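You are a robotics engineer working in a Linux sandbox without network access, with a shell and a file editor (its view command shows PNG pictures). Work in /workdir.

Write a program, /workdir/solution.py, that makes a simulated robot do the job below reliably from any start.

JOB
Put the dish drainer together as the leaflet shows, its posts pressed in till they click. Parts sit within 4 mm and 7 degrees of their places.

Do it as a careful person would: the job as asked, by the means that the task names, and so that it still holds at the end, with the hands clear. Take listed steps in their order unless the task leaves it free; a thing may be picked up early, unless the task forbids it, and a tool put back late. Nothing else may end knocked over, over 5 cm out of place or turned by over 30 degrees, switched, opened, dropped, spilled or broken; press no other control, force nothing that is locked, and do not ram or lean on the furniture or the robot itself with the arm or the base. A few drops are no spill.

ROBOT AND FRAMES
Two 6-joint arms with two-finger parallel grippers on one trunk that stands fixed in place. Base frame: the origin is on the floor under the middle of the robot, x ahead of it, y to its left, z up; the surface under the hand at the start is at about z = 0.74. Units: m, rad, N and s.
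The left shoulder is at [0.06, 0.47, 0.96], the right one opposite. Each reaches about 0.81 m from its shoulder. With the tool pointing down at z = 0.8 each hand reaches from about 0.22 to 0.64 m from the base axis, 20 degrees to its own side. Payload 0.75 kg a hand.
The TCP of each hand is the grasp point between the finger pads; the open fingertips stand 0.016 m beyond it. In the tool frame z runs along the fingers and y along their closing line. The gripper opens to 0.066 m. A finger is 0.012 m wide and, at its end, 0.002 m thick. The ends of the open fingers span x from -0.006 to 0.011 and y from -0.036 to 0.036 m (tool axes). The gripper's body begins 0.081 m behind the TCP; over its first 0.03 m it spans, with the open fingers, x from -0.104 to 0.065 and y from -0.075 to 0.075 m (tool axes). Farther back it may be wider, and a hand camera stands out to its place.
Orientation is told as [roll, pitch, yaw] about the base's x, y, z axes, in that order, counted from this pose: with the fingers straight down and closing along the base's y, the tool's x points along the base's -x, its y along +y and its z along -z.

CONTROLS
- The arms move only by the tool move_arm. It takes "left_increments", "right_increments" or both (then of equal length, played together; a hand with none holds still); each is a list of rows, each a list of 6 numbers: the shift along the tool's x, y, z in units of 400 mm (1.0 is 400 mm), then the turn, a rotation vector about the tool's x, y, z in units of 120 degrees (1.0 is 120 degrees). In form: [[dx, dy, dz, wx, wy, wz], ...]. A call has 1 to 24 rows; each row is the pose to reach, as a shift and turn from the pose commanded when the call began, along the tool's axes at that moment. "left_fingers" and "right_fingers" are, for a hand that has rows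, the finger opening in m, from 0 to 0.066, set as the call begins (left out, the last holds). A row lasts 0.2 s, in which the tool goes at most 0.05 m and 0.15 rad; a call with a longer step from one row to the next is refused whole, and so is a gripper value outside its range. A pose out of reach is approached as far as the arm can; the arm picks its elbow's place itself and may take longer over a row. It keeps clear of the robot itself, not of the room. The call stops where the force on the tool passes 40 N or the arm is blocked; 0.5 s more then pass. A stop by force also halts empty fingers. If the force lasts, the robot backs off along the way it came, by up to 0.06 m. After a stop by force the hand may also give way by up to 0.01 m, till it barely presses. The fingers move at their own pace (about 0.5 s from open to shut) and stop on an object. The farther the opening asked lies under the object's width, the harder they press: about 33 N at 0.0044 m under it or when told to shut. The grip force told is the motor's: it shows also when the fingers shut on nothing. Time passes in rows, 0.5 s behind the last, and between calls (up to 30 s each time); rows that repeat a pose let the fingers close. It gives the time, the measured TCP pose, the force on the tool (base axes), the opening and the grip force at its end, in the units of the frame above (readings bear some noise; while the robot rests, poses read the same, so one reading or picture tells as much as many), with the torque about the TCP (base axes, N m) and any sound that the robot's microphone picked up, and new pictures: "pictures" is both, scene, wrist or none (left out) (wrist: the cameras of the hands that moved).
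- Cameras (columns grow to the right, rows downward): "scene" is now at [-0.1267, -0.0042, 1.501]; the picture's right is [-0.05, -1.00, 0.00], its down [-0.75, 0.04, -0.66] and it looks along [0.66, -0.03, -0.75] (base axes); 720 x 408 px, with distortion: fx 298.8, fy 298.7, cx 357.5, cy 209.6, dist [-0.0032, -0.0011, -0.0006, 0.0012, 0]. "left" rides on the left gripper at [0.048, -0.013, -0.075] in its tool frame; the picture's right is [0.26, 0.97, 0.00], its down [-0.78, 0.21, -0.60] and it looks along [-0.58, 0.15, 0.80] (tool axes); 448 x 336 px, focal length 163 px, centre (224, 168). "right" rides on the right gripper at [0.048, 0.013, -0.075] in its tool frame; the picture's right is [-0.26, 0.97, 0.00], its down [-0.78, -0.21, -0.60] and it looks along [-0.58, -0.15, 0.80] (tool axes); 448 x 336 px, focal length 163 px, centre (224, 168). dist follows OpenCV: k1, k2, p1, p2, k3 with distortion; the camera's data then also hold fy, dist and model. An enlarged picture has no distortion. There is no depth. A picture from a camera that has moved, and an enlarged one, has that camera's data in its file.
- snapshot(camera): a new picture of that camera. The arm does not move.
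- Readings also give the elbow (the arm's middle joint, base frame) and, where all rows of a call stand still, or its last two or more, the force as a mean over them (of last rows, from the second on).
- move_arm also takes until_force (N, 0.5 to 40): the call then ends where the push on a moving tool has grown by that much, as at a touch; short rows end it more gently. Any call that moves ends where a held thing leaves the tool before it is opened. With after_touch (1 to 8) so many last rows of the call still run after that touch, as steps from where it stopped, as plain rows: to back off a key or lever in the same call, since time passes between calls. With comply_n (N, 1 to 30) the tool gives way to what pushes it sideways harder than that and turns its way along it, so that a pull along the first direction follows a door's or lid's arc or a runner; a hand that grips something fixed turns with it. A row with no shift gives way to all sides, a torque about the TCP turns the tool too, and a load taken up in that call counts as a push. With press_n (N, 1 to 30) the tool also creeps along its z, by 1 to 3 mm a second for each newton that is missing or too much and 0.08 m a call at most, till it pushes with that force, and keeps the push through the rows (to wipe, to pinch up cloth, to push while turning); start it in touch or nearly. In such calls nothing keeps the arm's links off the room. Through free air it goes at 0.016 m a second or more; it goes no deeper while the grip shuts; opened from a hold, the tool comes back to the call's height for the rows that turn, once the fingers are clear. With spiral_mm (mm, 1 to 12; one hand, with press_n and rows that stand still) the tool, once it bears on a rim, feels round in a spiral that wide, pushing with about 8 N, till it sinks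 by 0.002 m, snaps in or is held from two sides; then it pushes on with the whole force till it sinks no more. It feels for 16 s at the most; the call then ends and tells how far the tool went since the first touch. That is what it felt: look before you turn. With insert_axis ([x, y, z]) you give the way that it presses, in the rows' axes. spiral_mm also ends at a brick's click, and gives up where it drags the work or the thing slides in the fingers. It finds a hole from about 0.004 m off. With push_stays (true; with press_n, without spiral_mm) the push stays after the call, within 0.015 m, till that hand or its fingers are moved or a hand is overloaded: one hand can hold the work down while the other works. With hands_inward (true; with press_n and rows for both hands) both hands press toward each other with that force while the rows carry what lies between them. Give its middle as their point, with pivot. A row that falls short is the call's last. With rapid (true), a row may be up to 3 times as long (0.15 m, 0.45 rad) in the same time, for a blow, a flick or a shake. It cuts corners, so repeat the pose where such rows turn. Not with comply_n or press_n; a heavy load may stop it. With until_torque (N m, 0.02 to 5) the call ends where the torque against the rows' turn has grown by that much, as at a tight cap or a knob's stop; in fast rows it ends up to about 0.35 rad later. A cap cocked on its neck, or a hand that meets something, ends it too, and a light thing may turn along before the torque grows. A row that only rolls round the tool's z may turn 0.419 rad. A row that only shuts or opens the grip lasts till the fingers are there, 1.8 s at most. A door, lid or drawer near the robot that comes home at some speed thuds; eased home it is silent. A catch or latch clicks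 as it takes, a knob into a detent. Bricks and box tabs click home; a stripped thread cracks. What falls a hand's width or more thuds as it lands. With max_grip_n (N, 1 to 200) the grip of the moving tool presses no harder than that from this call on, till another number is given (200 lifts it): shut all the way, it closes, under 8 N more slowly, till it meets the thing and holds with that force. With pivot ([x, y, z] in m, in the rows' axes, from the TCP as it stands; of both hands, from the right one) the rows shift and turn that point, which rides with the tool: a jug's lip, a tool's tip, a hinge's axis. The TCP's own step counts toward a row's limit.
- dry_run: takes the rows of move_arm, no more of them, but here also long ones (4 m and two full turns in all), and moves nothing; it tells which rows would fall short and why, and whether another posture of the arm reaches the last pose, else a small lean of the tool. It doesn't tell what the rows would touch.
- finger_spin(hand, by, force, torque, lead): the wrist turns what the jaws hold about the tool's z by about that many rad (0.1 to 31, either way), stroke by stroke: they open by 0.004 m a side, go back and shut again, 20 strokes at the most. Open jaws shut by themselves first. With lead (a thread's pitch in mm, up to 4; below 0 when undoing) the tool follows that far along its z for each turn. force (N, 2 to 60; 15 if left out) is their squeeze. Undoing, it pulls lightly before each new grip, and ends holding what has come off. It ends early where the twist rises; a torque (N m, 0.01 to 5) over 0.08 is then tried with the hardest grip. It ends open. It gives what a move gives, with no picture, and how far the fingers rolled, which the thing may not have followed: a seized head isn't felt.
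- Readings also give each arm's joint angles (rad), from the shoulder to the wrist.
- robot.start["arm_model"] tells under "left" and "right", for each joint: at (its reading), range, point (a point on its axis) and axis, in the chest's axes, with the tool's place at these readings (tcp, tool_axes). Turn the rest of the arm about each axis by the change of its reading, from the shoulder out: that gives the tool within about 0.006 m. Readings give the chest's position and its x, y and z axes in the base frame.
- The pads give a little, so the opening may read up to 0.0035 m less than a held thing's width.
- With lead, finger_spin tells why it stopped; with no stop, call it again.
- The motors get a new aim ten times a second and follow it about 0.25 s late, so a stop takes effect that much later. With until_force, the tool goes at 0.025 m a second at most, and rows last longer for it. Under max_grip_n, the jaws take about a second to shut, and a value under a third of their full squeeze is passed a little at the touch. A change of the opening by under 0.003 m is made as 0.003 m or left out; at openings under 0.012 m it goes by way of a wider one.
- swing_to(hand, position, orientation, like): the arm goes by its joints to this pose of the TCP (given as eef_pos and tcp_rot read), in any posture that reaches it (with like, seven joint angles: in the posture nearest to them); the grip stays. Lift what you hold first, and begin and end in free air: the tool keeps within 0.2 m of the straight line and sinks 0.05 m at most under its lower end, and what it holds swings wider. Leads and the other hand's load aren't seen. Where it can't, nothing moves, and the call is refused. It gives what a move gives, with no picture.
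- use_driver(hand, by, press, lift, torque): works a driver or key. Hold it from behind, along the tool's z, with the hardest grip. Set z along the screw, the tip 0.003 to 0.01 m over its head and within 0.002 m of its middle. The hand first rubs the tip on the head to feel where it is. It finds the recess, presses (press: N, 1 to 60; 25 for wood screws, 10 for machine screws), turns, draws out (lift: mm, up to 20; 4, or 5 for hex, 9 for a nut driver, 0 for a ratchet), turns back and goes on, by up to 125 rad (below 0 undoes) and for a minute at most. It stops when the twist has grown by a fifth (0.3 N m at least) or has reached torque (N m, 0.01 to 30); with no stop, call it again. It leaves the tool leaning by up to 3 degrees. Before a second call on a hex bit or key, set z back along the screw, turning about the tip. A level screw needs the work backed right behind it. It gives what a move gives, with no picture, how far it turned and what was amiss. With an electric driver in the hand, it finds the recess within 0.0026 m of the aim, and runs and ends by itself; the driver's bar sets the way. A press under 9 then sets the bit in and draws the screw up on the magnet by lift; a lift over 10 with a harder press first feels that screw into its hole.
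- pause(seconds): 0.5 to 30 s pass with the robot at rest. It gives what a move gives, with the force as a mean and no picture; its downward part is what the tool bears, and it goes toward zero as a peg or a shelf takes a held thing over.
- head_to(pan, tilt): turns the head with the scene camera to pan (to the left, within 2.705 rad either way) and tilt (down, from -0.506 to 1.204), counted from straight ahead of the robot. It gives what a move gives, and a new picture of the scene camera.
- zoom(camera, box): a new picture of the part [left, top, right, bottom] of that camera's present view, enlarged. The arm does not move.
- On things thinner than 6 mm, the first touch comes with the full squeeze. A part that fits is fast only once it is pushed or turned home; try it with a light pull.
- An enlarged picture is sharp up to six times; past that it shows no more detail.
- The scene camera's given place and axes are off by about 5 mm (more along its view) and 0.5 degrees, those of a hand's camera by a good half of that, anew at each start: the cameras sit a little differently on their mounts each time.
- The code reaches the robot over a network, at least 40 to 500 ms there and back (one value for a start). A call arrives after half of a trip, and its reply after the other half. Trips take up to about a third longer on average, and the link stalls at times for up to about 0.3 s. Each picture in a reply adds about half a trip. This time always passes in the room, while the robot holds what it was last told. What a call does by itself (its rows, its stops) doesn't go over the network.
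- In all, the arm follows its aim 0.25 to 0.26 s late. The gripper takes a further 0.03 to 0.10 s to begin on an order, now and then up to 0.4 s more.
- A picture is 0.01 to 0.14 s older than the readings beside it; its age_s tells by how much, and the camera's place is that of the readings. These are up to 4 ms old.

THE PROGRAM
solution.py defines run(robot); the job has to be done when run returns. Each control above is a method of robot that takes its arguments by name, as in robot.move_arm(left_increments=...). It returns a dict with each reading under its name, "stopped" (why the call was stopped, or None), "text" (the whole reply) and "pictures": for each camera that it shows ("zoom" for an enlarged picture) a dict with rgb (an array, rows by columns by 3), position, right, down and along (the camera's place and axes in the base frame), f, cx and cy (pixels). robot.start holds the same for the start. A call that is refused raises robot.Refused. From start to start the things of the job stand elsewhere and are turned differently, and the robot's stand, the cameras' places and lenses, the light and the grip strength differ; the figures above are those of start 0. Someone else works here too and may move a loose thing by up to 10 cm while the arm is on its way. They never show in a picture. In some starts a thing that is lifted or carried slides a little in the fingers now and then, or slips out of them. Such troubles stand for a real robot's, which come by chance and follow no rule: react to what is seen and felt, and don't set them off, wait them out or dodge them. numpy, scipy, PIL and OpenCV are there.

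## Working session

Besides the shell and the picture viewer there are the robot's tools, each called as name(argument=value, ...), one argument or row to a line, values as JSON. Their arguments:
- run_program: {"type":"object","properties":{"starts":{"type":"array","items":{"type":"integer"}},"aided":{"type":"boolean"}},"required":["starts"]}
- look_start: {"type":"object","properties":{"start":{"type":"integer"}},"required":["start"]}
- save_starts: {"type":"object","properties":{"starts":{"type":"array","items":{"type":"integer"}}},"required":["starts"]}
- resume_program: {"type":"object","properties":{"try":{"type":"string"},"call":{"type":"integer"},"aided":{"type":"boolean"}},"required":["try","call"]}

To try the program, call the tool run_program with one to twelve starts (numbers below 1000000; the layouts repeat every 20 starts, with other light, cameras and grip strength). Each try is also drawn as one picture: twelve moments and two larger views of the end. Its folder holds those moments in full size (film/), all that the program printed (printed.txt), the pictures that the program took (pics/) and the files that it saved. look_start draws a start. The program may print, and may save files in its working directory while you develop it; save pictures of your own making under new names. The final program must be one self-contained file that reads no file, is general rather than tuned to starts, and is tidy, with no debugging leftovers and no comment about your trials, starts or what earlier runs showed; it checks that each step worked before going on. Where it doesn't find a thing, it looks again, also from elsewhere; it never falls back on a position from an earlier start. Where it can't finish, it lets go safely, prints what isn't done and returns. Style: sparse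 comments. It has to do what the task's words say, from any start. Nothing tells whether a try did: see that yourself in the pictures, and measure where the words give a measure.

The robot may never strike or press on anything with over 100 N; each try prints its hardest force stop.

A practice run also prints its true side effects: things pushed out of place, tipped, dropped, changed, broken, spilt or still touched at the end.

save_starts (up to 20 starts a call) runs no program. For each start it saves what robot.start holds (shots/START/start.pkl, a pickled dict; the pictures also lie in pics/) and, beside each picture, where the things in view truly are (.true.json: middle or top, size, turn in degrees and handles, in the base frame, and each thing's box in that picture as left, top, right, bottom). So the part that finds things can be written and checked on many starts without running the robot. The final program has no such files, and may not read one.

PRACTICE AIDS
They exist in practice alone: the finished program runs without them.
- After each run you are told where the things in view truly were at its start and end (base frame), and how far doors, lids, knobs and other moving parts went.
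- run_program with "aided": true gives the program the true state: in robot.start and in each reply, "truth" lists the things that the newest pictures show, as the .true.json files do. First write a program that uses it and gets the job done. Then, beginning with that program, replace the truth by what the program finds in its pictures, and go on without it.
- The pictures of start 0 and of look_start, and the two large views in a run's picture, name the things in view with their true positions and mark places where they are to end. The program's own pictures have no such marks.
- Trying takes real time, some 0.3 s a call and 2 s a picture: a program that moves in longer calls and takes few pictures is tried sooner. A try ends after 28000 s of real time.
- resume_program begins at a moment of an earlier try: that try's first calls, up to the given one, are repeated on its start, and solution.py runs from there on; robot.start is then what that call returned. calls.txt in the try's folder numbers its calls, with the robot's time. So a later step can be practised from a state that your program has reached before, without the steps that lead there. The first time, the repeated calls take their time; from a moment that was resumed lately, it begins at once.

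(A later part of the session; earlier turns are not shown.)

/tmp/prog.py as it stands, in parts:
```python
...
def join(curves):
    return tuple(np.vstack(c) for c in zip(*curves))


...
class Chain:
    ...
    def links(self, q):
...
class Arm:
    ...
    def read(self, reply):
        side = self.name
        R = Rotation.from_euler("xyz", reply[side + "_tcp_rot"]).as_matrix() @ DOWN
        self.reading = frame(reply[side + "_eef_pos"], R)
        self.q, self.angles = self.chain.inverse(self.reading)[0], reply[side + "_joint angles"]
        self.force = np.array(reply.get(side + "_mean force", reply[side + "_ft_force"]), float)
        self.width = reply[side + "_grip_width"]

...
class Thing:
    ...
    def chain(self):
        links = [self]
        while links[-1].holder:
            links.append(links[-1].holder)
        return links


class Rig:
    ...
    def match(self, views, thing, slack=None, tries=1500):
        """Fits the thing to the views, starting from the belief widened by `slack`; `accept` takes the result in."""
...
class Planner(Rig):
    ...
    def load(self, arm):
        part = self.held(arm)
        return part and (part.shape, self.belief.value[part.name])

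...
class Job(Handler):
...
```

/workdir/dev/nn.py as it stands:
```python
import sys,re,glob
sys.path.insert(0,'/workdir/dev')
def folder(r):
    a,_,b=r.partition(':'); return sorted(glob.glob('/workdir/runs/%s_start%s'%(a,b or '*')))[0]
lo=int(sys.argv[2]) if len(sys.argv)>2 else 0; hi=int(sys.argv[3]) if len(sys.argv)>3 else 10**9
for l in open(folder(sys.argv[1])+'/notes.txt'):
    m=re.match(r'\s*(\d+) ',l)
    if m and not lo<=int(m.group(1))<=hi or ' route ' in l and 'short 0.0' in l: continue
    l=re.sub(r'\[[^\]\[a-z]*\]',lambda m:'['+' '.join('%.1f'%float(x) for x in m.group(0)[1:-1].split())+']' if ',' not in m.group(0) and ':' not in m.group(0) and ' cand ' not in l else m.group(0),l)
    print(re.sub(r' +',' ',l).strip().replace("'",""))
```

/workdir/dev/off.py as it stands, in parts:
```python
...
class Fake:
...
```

```bash
cd /workdir/dev; python nn.py 035:2 49 146 | grep -v "see base\|see [a-z]* board\|see spon\|see divi" | python -c "
import sys,re
last=None;n=0
rows={}
for l in sys.stdin:
    m=re.match(r'(\d+) (cand|rival).* m(-?\d+) ',l)
    if m:
        k=(int(m.group(1)),m.group(2))
        if k not in rows or int(m.group(3))>rows[k][0]: rows[k]=(int(m.group(3)),l)
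    else: rows[(int(l.split()[0]),l)]=(0,l)
for k in rows: print(rows[k][1].strip()[:120])
" | head -50; grep -n "zoom" ../runs/035_start2/calls.txt | sed -n '14,32p' | tr '\n' ' '
```

```text
49 DROP cutlery cup [0.3 -0.3 0.9] 5/29
49 TROUBLE dropped
55 cand cutlery cup 4.9 [ 0.21 -0.27 0.83] -37 159 s0.45 n178 m10 x0.8
58 rival [0.2 -0.3 0.8] 163 s0.32 n365 m1 x0.6
62 cand cutlery cup 2.6 [ 0.18 -0.26 0.79] 37 57 s0.63 n89 m12 x1.6
65 rival [0.2 -0.3 0.8] 71 s0.27 n253 m-8 x0.2
68 cand cutlery cup 3.6 [ 0.35 -0.68 0.83] -166 113 s0.56 n217 m13 x4.2
71 rival [0.3 -0.7 0.8] 119 s0.26 n513 m-54 x0.3
74 cand cutlery cup 4.1 [ 0.34 -0.13 0.74] -91 14 s0.47 n309 m27 x3.3
77 rival [0.4 -0.1 0.8] 58 s0.19 n619 m-58 x0.4
80 cand cutlery cup 5.6 [ 0.64 -0.66 0.79] 178 44 s0.28 n124 m4 x0.5
82 cand cutlery cup 3.5 [ 0.8 -0.24 0.77] -131 29 s0.42 n128 m6 x1.4
85 cand cutlery cup 3.0 [ 0.25 -0.08 0.77] 137 28 s0.43 n135 m15 x0.8
87 cand cutlery cup 3.2 [0.78 0.03 0.79] 138 39 s0.35 n343 m3 x2.2
89 cand cutlery cup 2.9 [0.82 0.05 0.79] -1 68 s0.00 n0 m0 x0.0
91 cand cutlery cup 2.8 [0.7 0.63 0.77] 150 45 s0.00 n0 m0 x0.0
91 TROUBLE the cutlery cup was not found
96 cand cutlery cup 4.9 [ 0.21 -0.27 0.83] -36 165 s0.46 n171 m9 x1.0
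99 cand cutlery cup 2.5 [ 0.23 -0.28 0.76] 162 16 s0.54 n152 m14 x1.3
102 rival [0.2 -0.3 0.8] 2 s0.36 n615 m5 x1.7
105 cand cutlery cup 3.5 [ 0.37 -0.67 0.83] -133 116 s0.63 n125 m17 x4.8
108 rival [0.3 -0.7 0.8] 116 s0.12 n440 m-69 x0.2
111 cand cutlery cup 3.9 [ 0.33 -0.13 0.74] -91 15 s0.43 n281 m24 x1.8
114 rival [0.4 -0.1 0.8] 35 s0.17 n545 m-44 x0.4
117 cand cutlery cup 5.7 [ 0.73 -0.66 0.77] -134 21 s0.00 n0 m0 x0.4
119 cand cutlery cup 3.5 [ 0.71 -0.15 0.78] 25 60 s0.39 n268 m12 x1.6
122 cand cutlery cup 2.9 [ 0.25 -0.09 0.77] 138 28 s0.43 n136 m13 x0.9
124 cand cutlery cup 3.0 [ 0.67 -0.19 0.81] -138 70 s0.78 n12 m3 x1.2
127 rival [0.6 -0.1 0.8] 44 s0.07 n686 m-104 x0.5
130 cand cutlery cup 2.7 [0.38 0.16 0.77] 20 61 s0.56 n327 m8 x2.0
133 rival [0.4 0.2 0.8] 62 s0.05 n522 m-93 x0.3
136 cand cutlery cup 3.1 [0.63 0.18 0.77] -177 27 s0.29 n148 m2 x0.5
136 TROUBLE the cutlery cup was not found
141 cand cutlery cup 3.8 [ 0.19 -0.27 0.77] -17 90 s0.89 n137 m50 x1.1
144 rival [0.2 -0.3 0.8] 89 s0.84 n313 m101 x0.6
145 FOUND cutlery cup [226.5 -277.1 766.2] tilt 89 False
24:24 68.3 s zoom 26:26 73.2 s zoom 28:28 77.8 s zoom 31:31 85.6 s zoom 33:33 90.1 s zoom 37:37 103.5 s zoom 38:38 103.8 s zoom 52:52 130.1 s zoom 53:53 130.8 s zoom 54:54 131.3 s zoom 55:55 132.0 s zoom 57:57 146.8 s zoom 58:58 147.4 s zoom 60:60 152.0 s zoom 61:61 152.4 s zoom 62:62 152.8 s zoom 64:64 186.4 s zoom 65:65 187.0 s zoom 68:68 194.8 s zoom 
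```

```bash
cd /workdir/dev; cat > k5.py <<'E'
from off import *
for run in sorted(glob.glob('/workdir/runs/03[1345]_*')):
    try: L=pickle.load(open(run+'/log.pkl','rb'))
    except Exception: continue
    a=Job(Fake({**L[0][2]})).arms['left']; W=[]
    for n,k,r,_ in L:
        if 'left_eef_pos' in r: a.read(r); W.append(a.chain.links(a.q)[1])
    W=np.array(W); print(run[-12:],' '.join('%.3f'%W[W[:,2]>z,1].max() for z in (0.9,1.1,1.15,1.2)),end=' | ')
E
python k5.py
```

```text
/031_start84 0.494 0.460 0.460 0.460 | /031_start87 0.530 0.528 0.459 0.459 | /031_start90 0.490 0.459 0.459 0.459 | /031_start99 0.497 0.463 0.463 0.463 | 033_start101 0.503 0.461 0.461 0.461 | 033_start102 0.474 0.463 0.463 0.463 | 033_start103 0.497 0.466 0.466 0.466 | 033_start106 0.509 0.469 0.469 0.469 | 033_start108 0.502 0.462 0.462 0.462 | 033_start112 0.498 0.458 0.458 0.458 | 033_start116 0.536 0.462 0.462 0.462 | 033_start120 0.501 0.501 0.464 0.464 | 034_start106 0.509 0.470 0.470 0.470 | 034_start124 0.494 0.481 0.461 0.461 | 034_start127 0.528 0.528 0.460 0.460 | 034_start129 0.517 0.517 0.462 0.462 | 034_start135 0.493 0.461 0.461 0.461 | 034_start138 0.490 0.459 0.459 0.459 | 034_start141 0.503 0.459 0.459 0.459 | /034_start71 0.482 0.464 0.464 0.464 | s/035_start1 0.502 0.498 0.498 0.459 | /035_start13 0.496 0.459 0.459 0.459 | s/035_start2 0.474 0.464 0.464 0.464 | s/035_start4 0.505 0.505 0.505 0.463 | 
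```

```bash
cd /workdir/dev; ls; cat mk.sh; wc -l s*.py d_log.py
```

```text
a1.py
a10.py
a2.py
a3.py
a4.py
a5.py
a6.py
a7.py
a8.py
a9.py
b1.py
b2.py
b3.py
c1.py
c2.py
c3.py
c4.py
c5.py
c6.py
c7.py
cal1.pkl
cat.py
d1.py
d2.py
d3.py
d4.py
d5.py
d6.py
d7.py
d8.py
d_log.py
e1.py
e2.py
e3.py
e4.py
ed.py
f1.py
f2.py
f3.py
f4.py
f5.py
f6.py
f7.py
f8.py
f9.py
g1.py
g2.py
g3.py
g4.py
g5.py
g6.py
g7.py
h1.py
k1.py
k2.py
k3.py
k4.py
k5.py
k6.py
kin0.py
m0.py
mk.sh
nn.py
off.py
old
pl.py
q.py
r1.py
s1_core.py
s2_models.py
s3_belief.py
s4_rig.py
s5_plan.py
s6_find.py
s7_job.py
slides.py
sol_023.py
st.py
t1.py
t2.py
t3.py
t4.py
t5.py
t6.py
t7.py
t8.py
t9.py
u.py
v1.py
v2.py
v3.py
v4.py
w1.py
x1.py
x2.py
x3.py
x4.py
x5.py
x6.py
x7.py
x_lib.py
cd /workdir/dev; cat s1_core.py s2_models.py s3_belief.py s4_rig.py s5_plan.py s6_find.py s7_job.py d_log.py $1 > ../solution.py; python -m pyflakes ../solution.py 2>/dev/null | head; python -c "import ast;ast.parse(open('/workdir/solution.py').read())"
   440 s1_core.py
   354 s2_models.py
   224 s3_belief.py
   275 s4_rig.py
   223 s5_plan.py
   200 s6_find.py
   552 s7_job.py
    13 slides.py
  2065 sol_023.py
    10 st.py
    47 d_log.py
  4403 total
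```

```bash
cd /workdir/dev; cat s1_core.py s2*.py
```

```text
import copy
from collections import namedtuple

import numpy as np
import cv2
from scipy.linalg import block_diag
from scipy.spatial import ConvexHull, cKDTree
from scipy.spatial.transform import Rotation

MM = 0.001
DEG = np.pi / 180
TABLE = 0.74
EX, EY, EZ = np.eye(3)
DOWN = np.diag([-1.0, 1.0, -1.0])
RNG = np.random.default_rng(0)


# ---------------------------------------------------------------- geometry

def rot(v):
    return cv2.Rodrigues(np.asarray(v, float))[0]


def rotvec(R):
    return Rotation.from_matrix(R).as_rotvec()


def frame(p=(0, 0, 0), R=None):
    T = np.eye(4)
    T[:3, 3] = p
    if R is not None:
        T[:3, :3] = R
    return T


def flat(x, y, z, yaw=0.0):
    return frame((x, y, z), rot((0, 0, yaw)))


def inv(T):
    return frame(-T[:3, :3].T @ T[:3, 3], T[:3, :3].T)


def apply(T, P):
    return np.asarray(P, float) @ T[:3, :3].T + T[:3, 3]


def apply_each(frames, p):
    return frames[..., :3, :3] @ p + frames[..., :3, 3]


def twist(x):
    return frame(x[:3], rot(x[3:6]))


def untwist(T):
    return np.r_[T[:3, 3], rotvec(T[:3, :3])]


def nudged(T, x):
    """T shifted and turned about its own origin, along the outer frame's axes."""
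    return frame(T[:3, 3] + x[:3], rot(x[3:6]) @ T[:3, :3])


def gap(A, B):
    """The nudge that takes A to B."""
    return np.r_[B[:3, 3] - A[:3, 3], rotvec(B[:3, :3] @ A[:3, :3].T)]


def raised(T, dz):
    return frame(T[:3, 3] + dz * EZ, T[:3, :3])


def along(T, dz):
    return T @ frame(dz * EZ)


def norm(v):
    return np.linalg.norm(v, axis=-1)


def unit(v):
    v = np.asarray(v, float)
    return v / np.maximum(norm(v), 1e-12)[..., None]


def wrap(a):
    return (a + np.pi) % (2 * np.pi) - np.pi


def yaw_of(T):
    return np.arctan2(T[1, 0] - T[0, 1], T[0, 0] + T[1, 1])


def tilt_of(T):
    return np.arccos(np.clip(T[2, 2], -1, 1))


def corners(lo, hi):
    return np.array([(x, y, z) for x in (lo[0], hi[0]) for y in (lo[1], hi[1]) for z in (lo[2], hi[2])], float)


def solid(points):
    """A convex body as rows (n, d) with n.p + d <= 0 inside."""
    return np.unique(ConvexHull(points).equations.round(7), axis=0)


def box(lo, hi):
    return solid(corners(lo, hi))


def prism(x, y, r, z0, z1):
    a = np.arange(8) * np.pi / 4
    return solid([(x + r * np.cos(t), y + r * np.sin(t), z) for t in a for z in (z0, z1)])


def placed(T, solids):
    back = inv(T)
    return [s @ back for s in solids]


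def distance(P, solids):
    """The least distance of the points from the bodies (a little short near corners)."""
    return min((s[:, :3] @ P.T + s[:, 3:]).max(0).min() for s in solids) if len(P) and solids else 1.0


def hidden(eye, P, solids):
    out = np.zeros(len(P), bool)
    D = P - eye
    length = norm(D)
    for s in solids:
        rate = D @ s[:, :3].T
        rate[np.abs(rate) < 1e-12] = 1e-12
        t = -(s[:, :3] @ eye + s[:, 3]) / rate
        enter = np.where(rate < 0, t, 0).max(1).clip(0)
        leave = np.where(rate > 0, t, 1).min(1).clip(None, 1)
        out |= (leave - enter) * length > 0.8 * MM
    return out


# ---------------------------------------------------------------- edges
# A row holds a point, its tangent, its outward side, the picture channel that
# shows it, and the sign of that channel's outward change (0: either).

ANY, LIGHT, TEAL, YELLOW, WOOD = range(5)


def edge_rows(P, T, out, channel, sign):
    E = np.zeros((len(P), 11))
    E[:, :3], E[:, 3:6], E[:, 6:9], E[:, 9], E[:, 10] = P, T, out, channel, sign
    return E


def line(a, b, step=3 * MM):
    a, b = np.array(a, float), np.array(b, float)
    n = max(1, int(round(norm(b - a) / step)))
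    return a + np.outer((np.arange(n) + 0.5) / n, b - a), np.tile(unit(b - a), (n, 1))


def arc(centre, r, u=EX, v=EY, a0=0.0, a1=2 * np.pi, n=12):
    a = a0 + (a1 - a0) * (np.arange(n) + 0.5) / n
    c, s = np.cos(a)[:, None], np.sin(a)[:, None]
    return centre + r * (c * u + s * v), c * v - s * u


def segment(a, b, out, channel=ANY, sign=0, step=3 * MM):
    return edge_rows(*line(a, b, step), out, channel, sign)


def ring(centre, r, channel=ANY, sign=0, u=EX, v=EY, n=12):
    P, T = arc(np.array(centre, float), r, u, v, n=n)
    return edge_rows(P, T, (P - centre) / r, channel, sign)


def tube(curve, r, eye, channel=ANY, sign=0):
    C, T = curve
    side = unit(np.cross(T, C - eye))
    r = np.reshape(r, (-1, 1))
    return np.vstack([edge_rows(C + s * r * side, T, s * side, channel, sign) for s in (1, -1)])


def ball(centre, r, eye, channel=ANY, sign=0, n=20):
    d = unit(centre - eye)
    u = unit(np.cross(d, EZ + 0.01 * EX))
    return ring(centre, r, channel, sign, u, np.cross(d, u), n)


# ---------------------------------------------------------------- pictures

class View:
    BINS = 16

    def __init__(self, picture):
        self.rgb = np.asarray(picture["rgb"])
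        self.h, self.w = self.rgb.shape[:2]
        self.f = picture["f"]
        self.centre = np.array([picture["cx"], picture["cy"]]) - 0.5
        axes = np.array([picture[k] for k in ("right", "down", "along")], float).T
        self.told = frame(picture["position"], Rotation.from_matrix(axes).as_matrix())
        self.pose = self.told
        self.mask, self.cache = None, {}

    def masked(self, mask):
        """The same view with its edges kept only under the mask."""
        view = copy.copy(self)
        view.mask, view.cache = cv2.GaussianBlur(mask.astype(np.float32), (0, 0), 1), {}
        return view

    def changes(self, earlier):
        """Where the picture differs from the first to show that part, among earlier ones taken from the same place."""
        changed, left = np.zeros((self.h, self.w), bool), np.ones((self.h, self.w), bool)
        pixels = np.mgrid[:self.h, :self.w][::-1].reshape(2, -1).T
        for old in earlier:
            uv = old.pixels(self.rays(pixels) @ self.pose[:3, :3] @ self.told[:3, :3].T @ old.told[:3, :3]).reshape(self.h, self.w, 2)
            shared, scale = old.inside(uv), self.f / old.f
            if (shared & left).any():
                reach = np.ones((5, 5), np.uint8)
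                low, high = (cv2.remap(op(old.logs(), reach), uv.astype(np.float32), None, cv2.INTER_LINEAR) for op in (cv2.erode, cv2.dilate))
                now = cv2.GaussianBlur(self.logs(), (0, 0), 0.6 * scale)
                now -= np.median((now - (low + high) / 2)[shared], 0)
                changed |= shared & left & (np.maximum(low - now, now - high).max(2) > 0.07)
                left &= ~shared
        return changed

    def pixels(self, P):
        """Pixels of points given in the camera's frame."""
        return self.centre + self.f * P[..., :2] / np.maximum(P[..., 2:], 0.005)

    def project(self, P):
        return self.pixels(apply(inv(self.pose), P))

    def rays(self, uv):
        xy = (np.atleast_2d(uv) - self.centre) / self.f
        return np.c_[xy, np.ones(len(xy))] @ self.pose[:3, :3].T

    def on_level(self, uv, z):
        d = self.rays(uv)
        return self.pose[:3, 3] + d * ((z - self.pose[2, 3]) / d[:, 2])[:, None]

    def inside(self, uv, margin=2):
        return ((uv > margin) & (uv < np.array([self.w, self.h]) - 1 - margin)).all(-1)

    def logs(self):
        if "logs" not in self.cache:
            self.cache["logs"] = np.log(cv2.GaussianBlur(self.rgb.astype(np.float32), (0, 0), 0.7) + 12)
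        return self.cache["logs"]

    def channel(self, which):
        r, g, b = cv2.split(self.logs())
        if which == LIGHT:
            return np.exp((r + g + b) / 3)
        if which == TEAL:
            return np.clip((g + b) / 2 - r, -0.1, 0.7)
        if which == WOOD:
            return np.clip(r - b, -0.25, 1.2)
        return np.clip((r + g) / 2 - b, 0.2, 1.6)

    def slope(self, which):
        if ("slope", which) not in self.cache:
            if which == ANY:
                g = self.slope(LIGHT)
                for other in (0.7 * self.slope(TEAL), 0.7 * self.slope(YELLOW)):
                    g = np.where((norm(other) > norm(g))[..., None], other, g)
            else:
                plane = self.channel(which)
                g = np.dstack([cv2.Sobel(plane, -1, 1, 0), cv2.Sobel(plane, -1, 0, 1)]) / 8
                if which == LIGHT:
                    g /= cv2.GaussianBlur(plane, (0, 0), 4)[..., None]
                if self.mask is not None:
                    g *= self.mask[..., None]
            self.cache["slope", which] = g
        return self.cache["slope", which]

    def response(self, which, spread):
        """Edge evidence by direction, widened by `spread` pixels; maps shrink as it grows."""
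        if ("raw", which) not in self.cache:
            g = self.slope(which)
            size = norm(g) + 1e-6
            weight = size ** 2 / (size ** 2 + 0.035 ** 2)
            maps = []
            for k in range(self.BINS):
                a = 2 * np.pi * k / self.BINS
                c = (g[..., 0] * np.float32(np.cos(a)) + g[..., 1] * np.float32(np.sin(a))) / size
                c = np.square(c if which == ANY else np.maximum(c, 0))
                maps.append(cv2.convertScaleAbs(np.square(np.square(c)) * weight, alpha=127))
            self.cache["raw", which] = maps
        if (which, spread) not in self.cache:
            shrink = max(1, spread // 2)
            maps = []
            for m in self.cache["raw", which]:
                if spread > 1:
                    m = cv2.dilate(cv2.blur(m, (2, 2)), np.ones((spread | 1, spread | 1), np.uint8))[::shrink, ::shrink]
                maps.append(cv2.GaussianBlur(m, (0, 0), 0.6 * spread / shrink))
            maps = np.array(maps)
            maps = maps.astype(np.int8) - np.round(0.6 * maps.mean(0)).astype(np.int8)
            self.cache[which, spread] = np.pad(maps, ((0, 0), (1, 1), (1, 1))), shrink
        return self.cache[which, spread]


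class Sight:
    """The visible edges of one thing in one view; `place(x)` is the thing in the camera's frame."""

    def __init__(self, view, edges, place, blockers=(), weight=1.0):
        self.view, self.edges, self.place, self.blockers, self.weight = view, edges, place, blockers, weight

    def prepare(self, x):
        T = self.place(x)
        E = self.edges(inv(T)[:3, 3])
        P = apply(T, E[:, :3])
        uv = self.view.pixels(P)
        keep = (P[:, 2] > 0.02) & self.view.inside(uv)
        keep[keep] = ~hidden(np.zeros(3), P[keep], self.blockers)
        E, P, uv = E[keep], P[keep], uv[keep]
        tangent = self.view.pixels(P + 1e-4 * E[:, 3:6] @ T[:3, :3].T) - uv
        out = self.view.pixels(P + 1e-4 * E[:, 6:9] @ T[:3, :3].T) - uv
        n = unit(tangent)[:, ::-1] * (1, -1)
        n *= np.where((n * out).sum(1) * np.where(E[:, 10] < 0, -1, 1) < 0, -1, 1)[:, None]
        keep = norm(tangent) * P[:, 2] / self.view.f > 0.12e-4
        self.E, self.uv, self.normal, self.depth = E[keep], uv[keep], n[keep], P[keep, 2]
        return len(self.E)

    def shares(self):
        """Weights by which points that fall together in the picture count once."""
        cells = np.round(self.uv * self.depth.mean() / self.view.f / 0.004).astype(int) @ (1, 10000)
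        _, index, counts = np.unique(cells, return_inverse=True, return_counts=True)
        return 1 / counts[index]

    def jacobian(self, x, steps):
        J = np.zeros((len(self.E), 2, len(x)))
        for k in np.flatnonzero(steps):
            y = x.copy()
            y[k] += 0.01 * steps[k]
            J[:, :, k] = 100 * (self.view.pixels(apply(self.place(y), self.E[:, :3])) - self.uv)
        return J

    def evidence(self, uv, spread, rows=slice(None)):
        """Summed response for each set of pixels in uv (sets, points, 2)."""
        total = np.zeros(len(uv))
        normal, channel = self.normal[rows], self.E[rows, 9]
        k = np.round(np.arctan2(normal[:, 1], normal[:, 0]) * View.BINS / (2 * np.pi)).astype(int) % View.BINS
        for which in np.unique(channel):
            maps, shrink = self.view.response(int(which), spread)
            m = channel == which
            ij = (uv[:, m] / shrink + 1.5).astype(int)
            total += maps[k[m], ij[..., 1].clip(0, maps.shape[1] - 1), ij[..., 0].clip(0, maps.shape[2] - 1)].sum(1)
        return total / 127

    def offsets(self, reach):
        """For each point the distance along its normal to the picture's edge, and how clear that edge is."""
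        d = np.arange(-reach - 1, reach + 1.1, 0.5)
        at = (self.uv[:, None] + d[None, :, None] * self.normal[:, None]).astype(np.float32)
        rise = np.zeros(at.shape[:2])
        for which in np.unique(self.E[:, 9]):
            m = self.E[:, 9] == which
            g = cv2.remap(self.view.slope(int(which)), at[m], None, cv2.INTER_CUBIC)
            r = (g * self.normal[m, None]).sum(2)
            r = np.abs(r) if which == ANY else np.maximum(r, 0)
            rise[m] = r * (r / (norm(g) + 1e-6)) ** 2
        mid, before, after = rise[:, 1:-1], rise[:, :-2], rise[:, 2:]
        clear = mid ** 2 / (mid ** 2 + 0.03 ** 2)
        merit = (mid >= before) * (mid > after) * np.sqrt(mid) * np.exp(-(d[1:-1] / reach) ** 2)
        i, j = np.arange(len(mid)), merit.argmax(1)
        bend = np.minimum(before[i, j] - 2 * mid[i, j] + after[i, j], -1e-9)
        fine = np.clip(0.25 * (before[i, j] - after[i, j]) / bend, -0.25, 0.25)
        return d[1:-1][j] + fine, clear[i, j] * (merit[i, j] > 0)


class Fit:
    """Finds the x (prior: zero mean, deviations sigma) that lays the sights' edges on the pictures."""

    def __init__(self, sights, sigma, x=None):
        self.sights = sights
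        self.sigma = np.array(sigma, float)
        self.x = np.zeros(len(self.sigma)) if x is None else np.array(x, float)
        self.cov = np.diag(self.sigma ** 2)
        self.support, self.count, self.merit = 0.0, 0, 0.0

    def seen(self):
        return [s for s in self.sights if s.prepare(self.x)]

    def find(self, tries=1500):
        sights = self.seen()
        if sights:
            doubt = np.median(np.concatenate([norm(norm(s.jacobian(self.x, self.sigma))) for s in sights]))
            self.search([s for s in (16, 8, 4) if s < 0.7 * doubt] + [2], tries).refine()
        return self

    def search(self, spreads, tries):
        scale = np.where(self.sigma > 0, self.sigma, 1)
        root = np.diag((self.sigma > 0) * 1.0)
        for spread in spreads:
            sights = self.seen()
            count = sum(len(s.E) for s in sights)
            if not count:
                break
            rows = slice(None, None, 1 + count // 260)
            J = [s.jacobian(self.x, self.sigma)[rows] for s in sights]
            points = sum(len(j) * s.weight for j, s in zip(J, sights))
            motion = sum(j.reshape(-1, len(scale)).T @ j.reshape(-1, len(scale)) for j in J) / sum(map(len, J))
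            local = np.linalg.cholesky(np.linalg.inv(motion / spread ** 2 + 2 * np.eye(len(scale)))) * (self.sigma > 0)[:, None]
            if spread != spreads[0]:
                root = 1.5 * local

            def score(Z):
                total = sum(s.weight * s.evidence(s.uv[rows] + (Z @ j.reshape(-1, len(scale)).T).reshape(len(Z), -1, 2),
< truncated lines 406-484 >
...n solids]

    @classmethod
    def outline(cls, width):
        return np.vstack([cls.both(np.vstack([cls.tip, cls.knuckle, cls.root]), width)]
                         + [corners(mm(*lo), mm(*hi)) for lo, hi in cls.boxes])

    @classmethod
    def cloud(cls, width):
        t = np.linspace(0, 1, 12)[:, None, None]
        rings = (1 - t) * cls.tip + t * cls.knuckle
        P = np.vstack([rings.reshape(-1, 3), ((rings + rings[:, [1, 3, 0, 2]]) / 2).reshape(-1, 3), slab((-22, 0, -81), (27, 27, -30), 9)])
        return np.vstack([cls.both(P, width), cls.body_cloud])

    @classmethod
    def distance(cls, P, width):
        """How near the points come to the gripper."""
        P = P[(np.abs(P - mm(-22, 0, -110)) < mm(120, 110, 160)).all(1)]
        folded = np.c_[P[:, 0], np.abs(P[:, 1]) - width / 2, P[:, 2]]
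        return min(distance(folded, cls.finger), distance(P[P[:, 2] < -0.035], cls.body))

    @staticmethod
    def edges(width):
        E = []
        for s in (1, -1):
            near, far = mm(8.0, s * 3.45, 16) + s * width / 2 * EY, mm(-1.3, 0, 16) + s * width / 2 * EY
            back, inner = mm(4.3, s * 7.8, -20), mm(-7.07, s * 2.0, -20)
            E.append(segment(near + 0.05 * back, near + back, (1, 0.3 * s, 0), LIGHT, 1, 1.5 * MM))
            E.append(segment(far + 0.05 * inner, far + inner, -s * EY, LIGHT, 1, 1.5 * MM))
            E.append(segment(far, far + mm(9, 0, 0), (0, -s, 0.3), LIGHT, 1, 1.5 * MM))
        return np.vstack(E)


class Trunk:
    """The plate that carries the arms, and their feet."""
    plate = box((-0.3, -0.62, 0.78), (0.176, 0.62, 0.835))
    solids = [box((-0.3, -0.63, 0.7), (0.184, 0.63, 0.844))] + [prism(0.05, y, 0.12, 0.8, 1.0) for y in (-0.47, 0.47)]
    cloud = line((0.184, -0.63, 0.844), (0.184, 0.63, 0.844), 5 * MM)[0]


# ---------------------------------------------------------------- the kit
# Sizes in mm. Each thing's origin is the middle of its underside.

RESCUE = 4.0  # the cost of grasps meant for parts that have fallen over


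def join(curves):
    return tuple(np.vstack(c) for c in zip(*curves))


def column(x, y, r, z0, z1):
    return np.vstack([arc(mm(x, y, z), r * MM, n=8)[0] for z in np.linspace(z0, z1, int((z1 - z0) / 5) + 2)])


def walls(a, b, z0, z1, t, x=0.0, y=0.0):
    return [((x - a, y - b, z0), (x - a + t, y + b, z1)), ((x + a - t, y - b, z0), (x + a, y + b, z1)),
            ((x - a, y - b, z0), (x + a, y - b + t, z1)), ((x - a, y + b - t, z0), (x + a, y + b, z1))]


def box_edges(eye, lo, hi, channel, sign, step=3):
    """The outline of a box in `channel`, and its creases in any."""
    lo, hi, E = mm(*lo), mm(*hi), []
    for k in range(3):
        i, j = (k + 1) % 3, (k + 2) % 3
        for si in (-1, 1):
            for sj in (-1, 1):
                a, b, out = lo.copy(), hi.copy(), np.zeros(3)
                a[i] = b[i] = hi[i] if si > 0 else lo[i]
                a[j] = b[j] = hi[j] if sj > 0 else lo[j]
                out[i], out[j] = si, sj
                facing = int(si * (eye[i] - a[i]) > 0) + int(sj * (eye[j] - a[j]) > 0)
                if facing:
                    E.append(segment(a, b, out, *((channel, sign) if facing == 1 else (ANY, 0)), step * MM))
    return np.vstack(E)


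def frame_edges(a, b, z, channel=ANY, sign=0, x=0.0, y=0.0, trim=0.0, step=3):
    c, E = mm(x, y, z), []
    for out, run, d, half in ((EX, EY, a, b), (-EX, EY, a, b), (EY, EX, b, a), (-EY, EX, b, a)):
        mid, arm = c + out * d * MM, run * (half - trim) * MM
        E.append(segment(mid - arm, mid + arm, out, channel, sign, step * MM))
    return np.vstack(E)


class Grasp:
    """The tool's pose in a thing's frame, for fingers that close along `closing` on `point`."""

    def __init__(self, point, closing, approach, width, cost, depth=4.0, slack=8.0, side=3.0):
        R = np.c_[np.cross(closing, approach), closing, approach]
        self.pad = mm(side, 0, depth)
        self.pose = frame(mm(*point) - R @ self.pad, R)
        self.width, self.cost, self.touches = width * MM, cost, depth == 16
        self.opening = min((width + 2 * slack) * MM, 0.066)
        self.outline = Gripper.outline(self.opening)


def fan(point, closing, width, cost, pitches, **options):
    """Grasps that lean about the closing line, with the hand either way round."""
    return [Grasp(point, s * closing, rot(p * DEG * closing) @ -EZ, width, cost, **options) for p in pitches for s in (1, -1)]


def tips(point, closing, down, width, cost, pitches, slack=7.0):
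    """Like a fan about `down`, with the lowest edge of the fingers set down on `point`."""
    return [Grasp(point, s * closing, rot(p * DEG * closing) @ down, width, cost, 16, slack, 3.5 - np.clip(0.225 * s * p, -5, 5))
            for p in pitches for s in (1, -1)]


class Shape:
    boxes, columns, floors = (), (), ()
    folds = 2
    trust = 0.6
    falls, pokes = [], []

    def __init__(self):
        self.solids = [box(mm(*lo), mm(*hi)) for lo, hi in list(self.boxes) + list(self.floors)]
        self.solids += [prism(*mm(x, y, r, z0, z1 - 1.2)) for x, y, r, z0, z1 in self.columns]
        self.cloud = np.vstack([slab(*b) for b in self.boxes] + [column(*c) for c in self.columns])
        self.measure()

    def measure(self):
        self.flats = [box(mm(*lo), mm(*hi)) for lo, hi in self.floors]
        P = np.vstack([self.cloud] + [corners(mm(*lo), mm(*hi)) for lo, hi in self.floors])
        self.hull = P[ConvexHull(P).vertices]
        self.envelope = solid(self.hull)
        self.middle = (P.min(0) + P.max(0)) / 2
        self.turns = np.array([flat(0, 0, 0, 2 * np.pi * k / self.folds) for k in range(self.folds)])
        self.grasps = self.holds()

    def holds(self):
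        return []

    def resting(self, R, level):
        """Its pose when turned by R, with its middle over the origin and its lowest point at `level`, and the period of its looks."""
        period = 2 * np.pi / (self.folds if abs(R[2, 2]) > 0.999 else 1)
        return frame(np.r_[-(R @ self.middle)[:2], level - (self.hull @ R[2]).min()], R), period

    def leanings(self):
        """Turns that bring each of its sides up."""
        for polar in np.arange(9) * np.pi / 8:
            n = max(1, int(np.ceil(15.9 * np.sin(polar) / self.folds)))
            yield from (rot(polar * EY) @ rot(2 * np.pi * k / n / self.folds * EZ) for k in range(n))

    def visible(self, eye):
        E = self.edges(eye)
        return E[~hidden(eye, E[:, :3], self.solids)]


class Base(Shape):
    HOOPS = [(-144.2 + 30 * k, -31.9) for k in range(6)]
    POSTS = [(-127.2 + 84 * k, 74.1) for k in range(4)]
    PEGS, WELL, FLOOR = (55.0, -31.9), (123.1, -31.9), 8.0
    floors = [((-163, -108, 0), (163, 108, FLOOR))]
    boxes = walls(164, 109, 0, 19, 3) + walls(31.5, 55.5, FLOOR, 21.5, 2, *WELL)
    columns = [(x, y + s, 7.3, 8, 26) for x, y in HOOPS for s in (-45, 45)] + [(x, y, 9.4, 8, 24) for x, y in POSTS]
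    folds, trust = 1, 0.42

    def edges(self, eye):
        E = [ring(mm(*self.PEGS, 20) + mm(0, s, 0), 2.07 * MM, LIGHT, -1, n=6) for s in (-24, 24)]
        for x, y, r, _, z in self.columns:
            bore, drop = (3.1, 1.0) if r < 8 else (4.5, 0.65)
            E += [ring(mm(x, y, z - drop), bore * MM, LIGHT, 1), ring(mm(x, y, z), r * MM, LIGHT, -1)]
        for out, run, d, half in ((EX, EY, 162.5, 90), (-EX, EY, 162.5, 90), (EY, EX, 107.9, 145), (-EY, EX, 107.9, 145)):
            if eye @ out < d * MM:
                mid = out * d * MM + mm(0, 0, 18.2)
                rim = tube(line(mid - run * half * MM, mid + run * half * MM, 6 * MM), 2 * MM, eye, LIGHT, 1)
                E.append(rim[rim[:, 6:9] @ (out + 0.3 * EZ) > 0])
        return np.vstack(E + [frame_edges(32.3, 56.35, 22.2, LIGHT, -1, *self.WELL, trim=5, step=5)])


class Hoop(Shape):
    feet = mm((0, 45, 0), (0, -45, 0))
    trust, falls = 0.52, [(0, 90, 0)]

    def __init__(self):
        y, z, r = mm(45, 85, 22.5)
        parts = [line((0, r - y, z), (0, y - r, z))]
        for s in (-1, 1):
            parts += [line((0, s * y, 0.001), (0, s * y, 0.03), 2 * MM), line((0, s * y, 0.03), (0, s * y, z - r)),
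                      arc(np.array([0, s * (y - r), z - r]), r, s * EY, EZ, 0, np.pi / 2, 7)]
        self.wire = join(parts)
        self.cloud = np.vstack([self.wire[0] + 3 * MM * d for d in (EX, -EX, EY, -EY, EZ)] + [self.feet])
        path = mm((0, -45, 0), (0, -45, 71), (0, -31, 85), (0, 31, 85), (0, 45, 71), (0, 45, 0))
        self.solids = [rod(a, b, 2.2 * MM) for a, b in zip(path, path[1:])] + [prism(*mm(0, y, 4.2, 15, 18.5)) for y in (-45, 45)]
        self.measure()

    def holds(self):
        # A pinch on the straight bar lets the hoop swing; the bend does not.
        grasps = fan((0, 40.5, 76.5), EX, 6, 0.0, range(-60, 61, 10))
        for y, z, across in ((45, 56, EY), (-45, 56, EY), (45, 36, EY), (-45, 36, EY), (38.4, 78.4, unit(EY + EZ)), (-38.4, 78.4, unit(EY - EZ))):
            grasps += tips((-3, y, z), across, -EX, 6, RESCUE, range(-55, 1, 11))
        return grasps + tips((-3, 0, 85), EZ, -EX, 6, RESCUE, (-30, 0, 30))

    def edges(self, eye):
        ends = np.vstack([ring(foot + 0.8 * MM * EZ, 2.95 * MM, n=10) for foot in self.feet])
        return np.vstack([tube(self.wire, 2.95 * MM, eye), ends[(ends[:, 6:9] * unit((eye - ends[:, :3]) * (1, 1, 0))).sum(1) > 0.5]])

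    def visible(self, eye):
        return self.edges(eye)


class Dish(Shape):
    boxes = walls(25, 42, 0, 26, 2.8) + [((-25, -42, 0), (25, 42, 2.5))]
    feet = mm((0, 24, 3), (0, -24, 3))
    falls = [(0, 90, 0), (90, 0, 0)]

    def holds(self):
        pinches = [(23.5, y, EX, abs(y) / 50) for y in (0, -12, 12, -24, 24)] + [(x, 40.5, EY, 0.3 + abs(x) / 30) for x in (0, -5, 5, -9, 9)]
        grasps = fan((0, 0, 15), EX, 50, 0.0, range(-48, 49, 12), depth=7) + fan((0, 0, 11), EX, 50, RESCUE, range(60, 181, 12), depth=7)
        for x, y, closing, cost in pinches:
            for z, depth, extra in ((19, 7, 0.0), (21.5, 11, 0.7)):
                grasps += fan((x, y, z), closing, 3, cost + extra, range(-48, 49, 6), depth=depth, slack=6.5)
        return grasps

    def edges(self, eye):
        return np.vstack([box_edges(eye, (-25.05, -42.1, 0), (25.05, 42.1, 26), YELLOW, -1), frame_edges(22.1, 39.1, 26)]
                         + [ring(mm(0, y, 3), 4.85 * MM, YELLOW, 1) for y in (-24, 24)])


class Cup(Shape):
    SLOTS = (-17.0, 17.0)
    boxes = (walls(28, 52, 0, 80, 2.8) + [((-28, -52, 0), (28, 52, 2.5))]
             + [((x - 2, y - 4, 3), (x + 2, y + 4, 79)) for y in SLOTS for x in (-23, 23)])
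    feet = mm((25, 49, 80), (-25, 49, 80), (25, -49, 80), (-25, -49, 80))
    falls = Dish.falls

    def holds(self):
        pitches = range(-48, 49, 12)
        grasps = fan((0, 0, 62), EX, 56, 0.0, pitches) + fan((0, 28, 62), EX, 56, 0.6, pitches)
        grasps += fan((26.5, 0, 71), EX, 3, 0.8, pitches, depth=6) + fan((0, 50.5, 71), EY, 3, 1.0, pitches, depth=6)
        for p in range(60, 181, 12):
            grasps += fan((0, 0, 40) + rot(p * DEG * EX) @ (18 * EZ), EX, 56, RESCUE, [p])
        for p in (-64, -56, -48, -40, 40, 48, 56, 64):
            grasps += fan((-8 * np.sign(p), 50.5, 72), EY, 3, RESCUE, [p], depth=9)
        return grasps

    def edges(self, eye):
        return np.vstack([box_edges(eye, (-28, -52, 0), (28, 52, 80), TEAL, -1), frame_edges(25.1, 49.1, 80)])


class Divider(Shape):
    boxes = [((-24.4, -1.4, 0), (24.4, 1.4, 73.5)), ((-12, -1.4, 73.5), (12, 1.4, 98))]
    feet = mm((24, 0, 0), (-24, 0, 0), (24, 0, 74), (-24, 0, 74))
    trust, falls = 0.5, [(90, 0, 0)]

    def holds(self):
        edgewise = [tips((0, -1.5, z), EX, -EY, width, RESCUE, range(0, 56, 11), 6) for z, width in ((86, 26), (60, 49))]
        return sum(edgewise, fan((0, 0, 90), EY, 3, 0.0, range(-60, 61, 10), depth=6))

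    def edges(self, eye):
        w, z, t, r, h, b = mm(24.5, 73.8, 13, 7.2, 100, 1.5)
        parts = [(line((r - t, 0, h), (t - r, 0, h), 2 * MM), EZ), (line((0.004 - w, 0, 0), (w - 0.004, 0, 0)), -EZ)]
        for s in (-1, 1):
            bend = arc(np.array([s * (t - r), 0, h - r]), r, s * EX, EZ, 0, np.pi / 2, 4)
            parts += [(line((s * w, 0, 0.004), (s * w, 0, z)), s * EX), (line((s * w, 0, z), (s * t, 0, z), 2 * MM), EZ),
                      (line((s * t, 0, z), (s * t, 0, h - r), 2 * MM), s * EX), (bend, unit(bend[0] - (s * (t - r), 0, h - r)))]
        E = np.vstack([edge_rows(P, T, out, ANY, 0) for (P, T), out in parts])
        near = 1.0 if eye[1] > 0 else -1.0
        side = np.where(((eye - E[:, :3]) * E[:, 6:9]).sum(1) > 0, -near, near)
        E[:, 1], E[:, 7] = side * b, side
        return E


class Post(Shape):
    columns = [(0, 0, 4, 0, 13), (0, 0, 7.3, 13, 60), (0, 0, 6.5, 58, 98), (0, 0, 7.3, 98, 108), (0, 0, 4, 108, 111)]
    feet = mm((0, 0, 0), (0, 0, 20))
    folds, trust, falls = 36, 0.55, [(0, 90, 0)]
    pokes = tips((0, 0, 111), EY, -EZ, 4, 0.0, range(-60, 61, 10), 0)[::2]

    def holds(self):
        return fan((0, 0, 84), EY, 13.5, 0.0, range(-65, 66, 5))[::2] + tips((-6.5, 0, 72), EY, -EX, 14, RESCUE, range(-55, 23, 11))

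    def edges(self, eye):
        shaft = line(mm(0, 0, 16), mm(0, 0, 94), 3.3 * MM)
        top = ball(mm(0, 0, 103.3), 7.6 * MM, eye)
        E = [tube(shaft, np.linspace(7.8, 6.35, len(shaft[0])) * MM, eye, TEAL, -1), top[top[:, 8] > -0.3],
             tube(line(mm(0, 0, 2), mm(0, 0, 11), 2 * MM), 3.9 * MM, eye, TEAL, -1)]
        front = unit(eye * (1, 1, 0))
        for z, r, out in ((0.4, 3.5, -EZ), (96.5, 6.9, EZ)):
            E.append(edge_rows(*arc(mm(0, 0, z), r * MM, front, np.cross(EZ, front), -0.8, 0.8, 5), out, TEAL, -1))
        return np.vstack(E)

    def visible(self, eye):
        E = self.edges(eye)
        return E[~hidden(eye, E[:, :3], self.solids[1:2])]


class HoopBoard(Shape):
    HOOPS = [(-90 + 36 * k, 0) for k in range(6)]
    floors = [((-119, -119, 0), (119, 119, 10))]
    columns = [(x, s, 6.8, 10, 36) for x, _ in HOOPS for s in (-45, 45)]
    trust = 0.4

    def edges(self, eye):
        E = [box_edges(eye, (-119.6, -119.6, 0), (119.6, 119.6, 9.8), WOOD, -1, 8)]
        for x, y, r, _, z in self.columns:
            E += [ring(mm(x, y, z), r * MM, n=8), tube(line(mm(x, y, 14), mm(x, y, 34), 7 * MM), r * MM, eye)]
        return np.vstack(E)


class PostBoard(Shape):
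    POSTS = [(-84.5 + 56 * k, 84.5) for k in range(4)]
    DIVIDERS = [(-88, -73), (-88, -21)]
    floors = HoopBoard.floors
    boxes = [((x - 19.5, y - 7, 10), (x + 19.5, y + 7, 27)) for x, y in DIVIDERS]
    columns = [(x, y, 8, 10, 28) for x, y in POSTS]
    folds, trust = 1, 0.4

    def edges(self, eye):
        return np.vstack([box_edges(eye, (-119.6, -119.6, 0), (119.6, 119.6, 9.8), WOOD, -1, 8)]
                         + [box_edges(eye, lo, hi, ANY, 0, 5) for lo, hi in self.boxes]
                         + [ring(mm(x, y, 27.6), 7.8 * MM, n=8) for x, y in self.POSTS])
```

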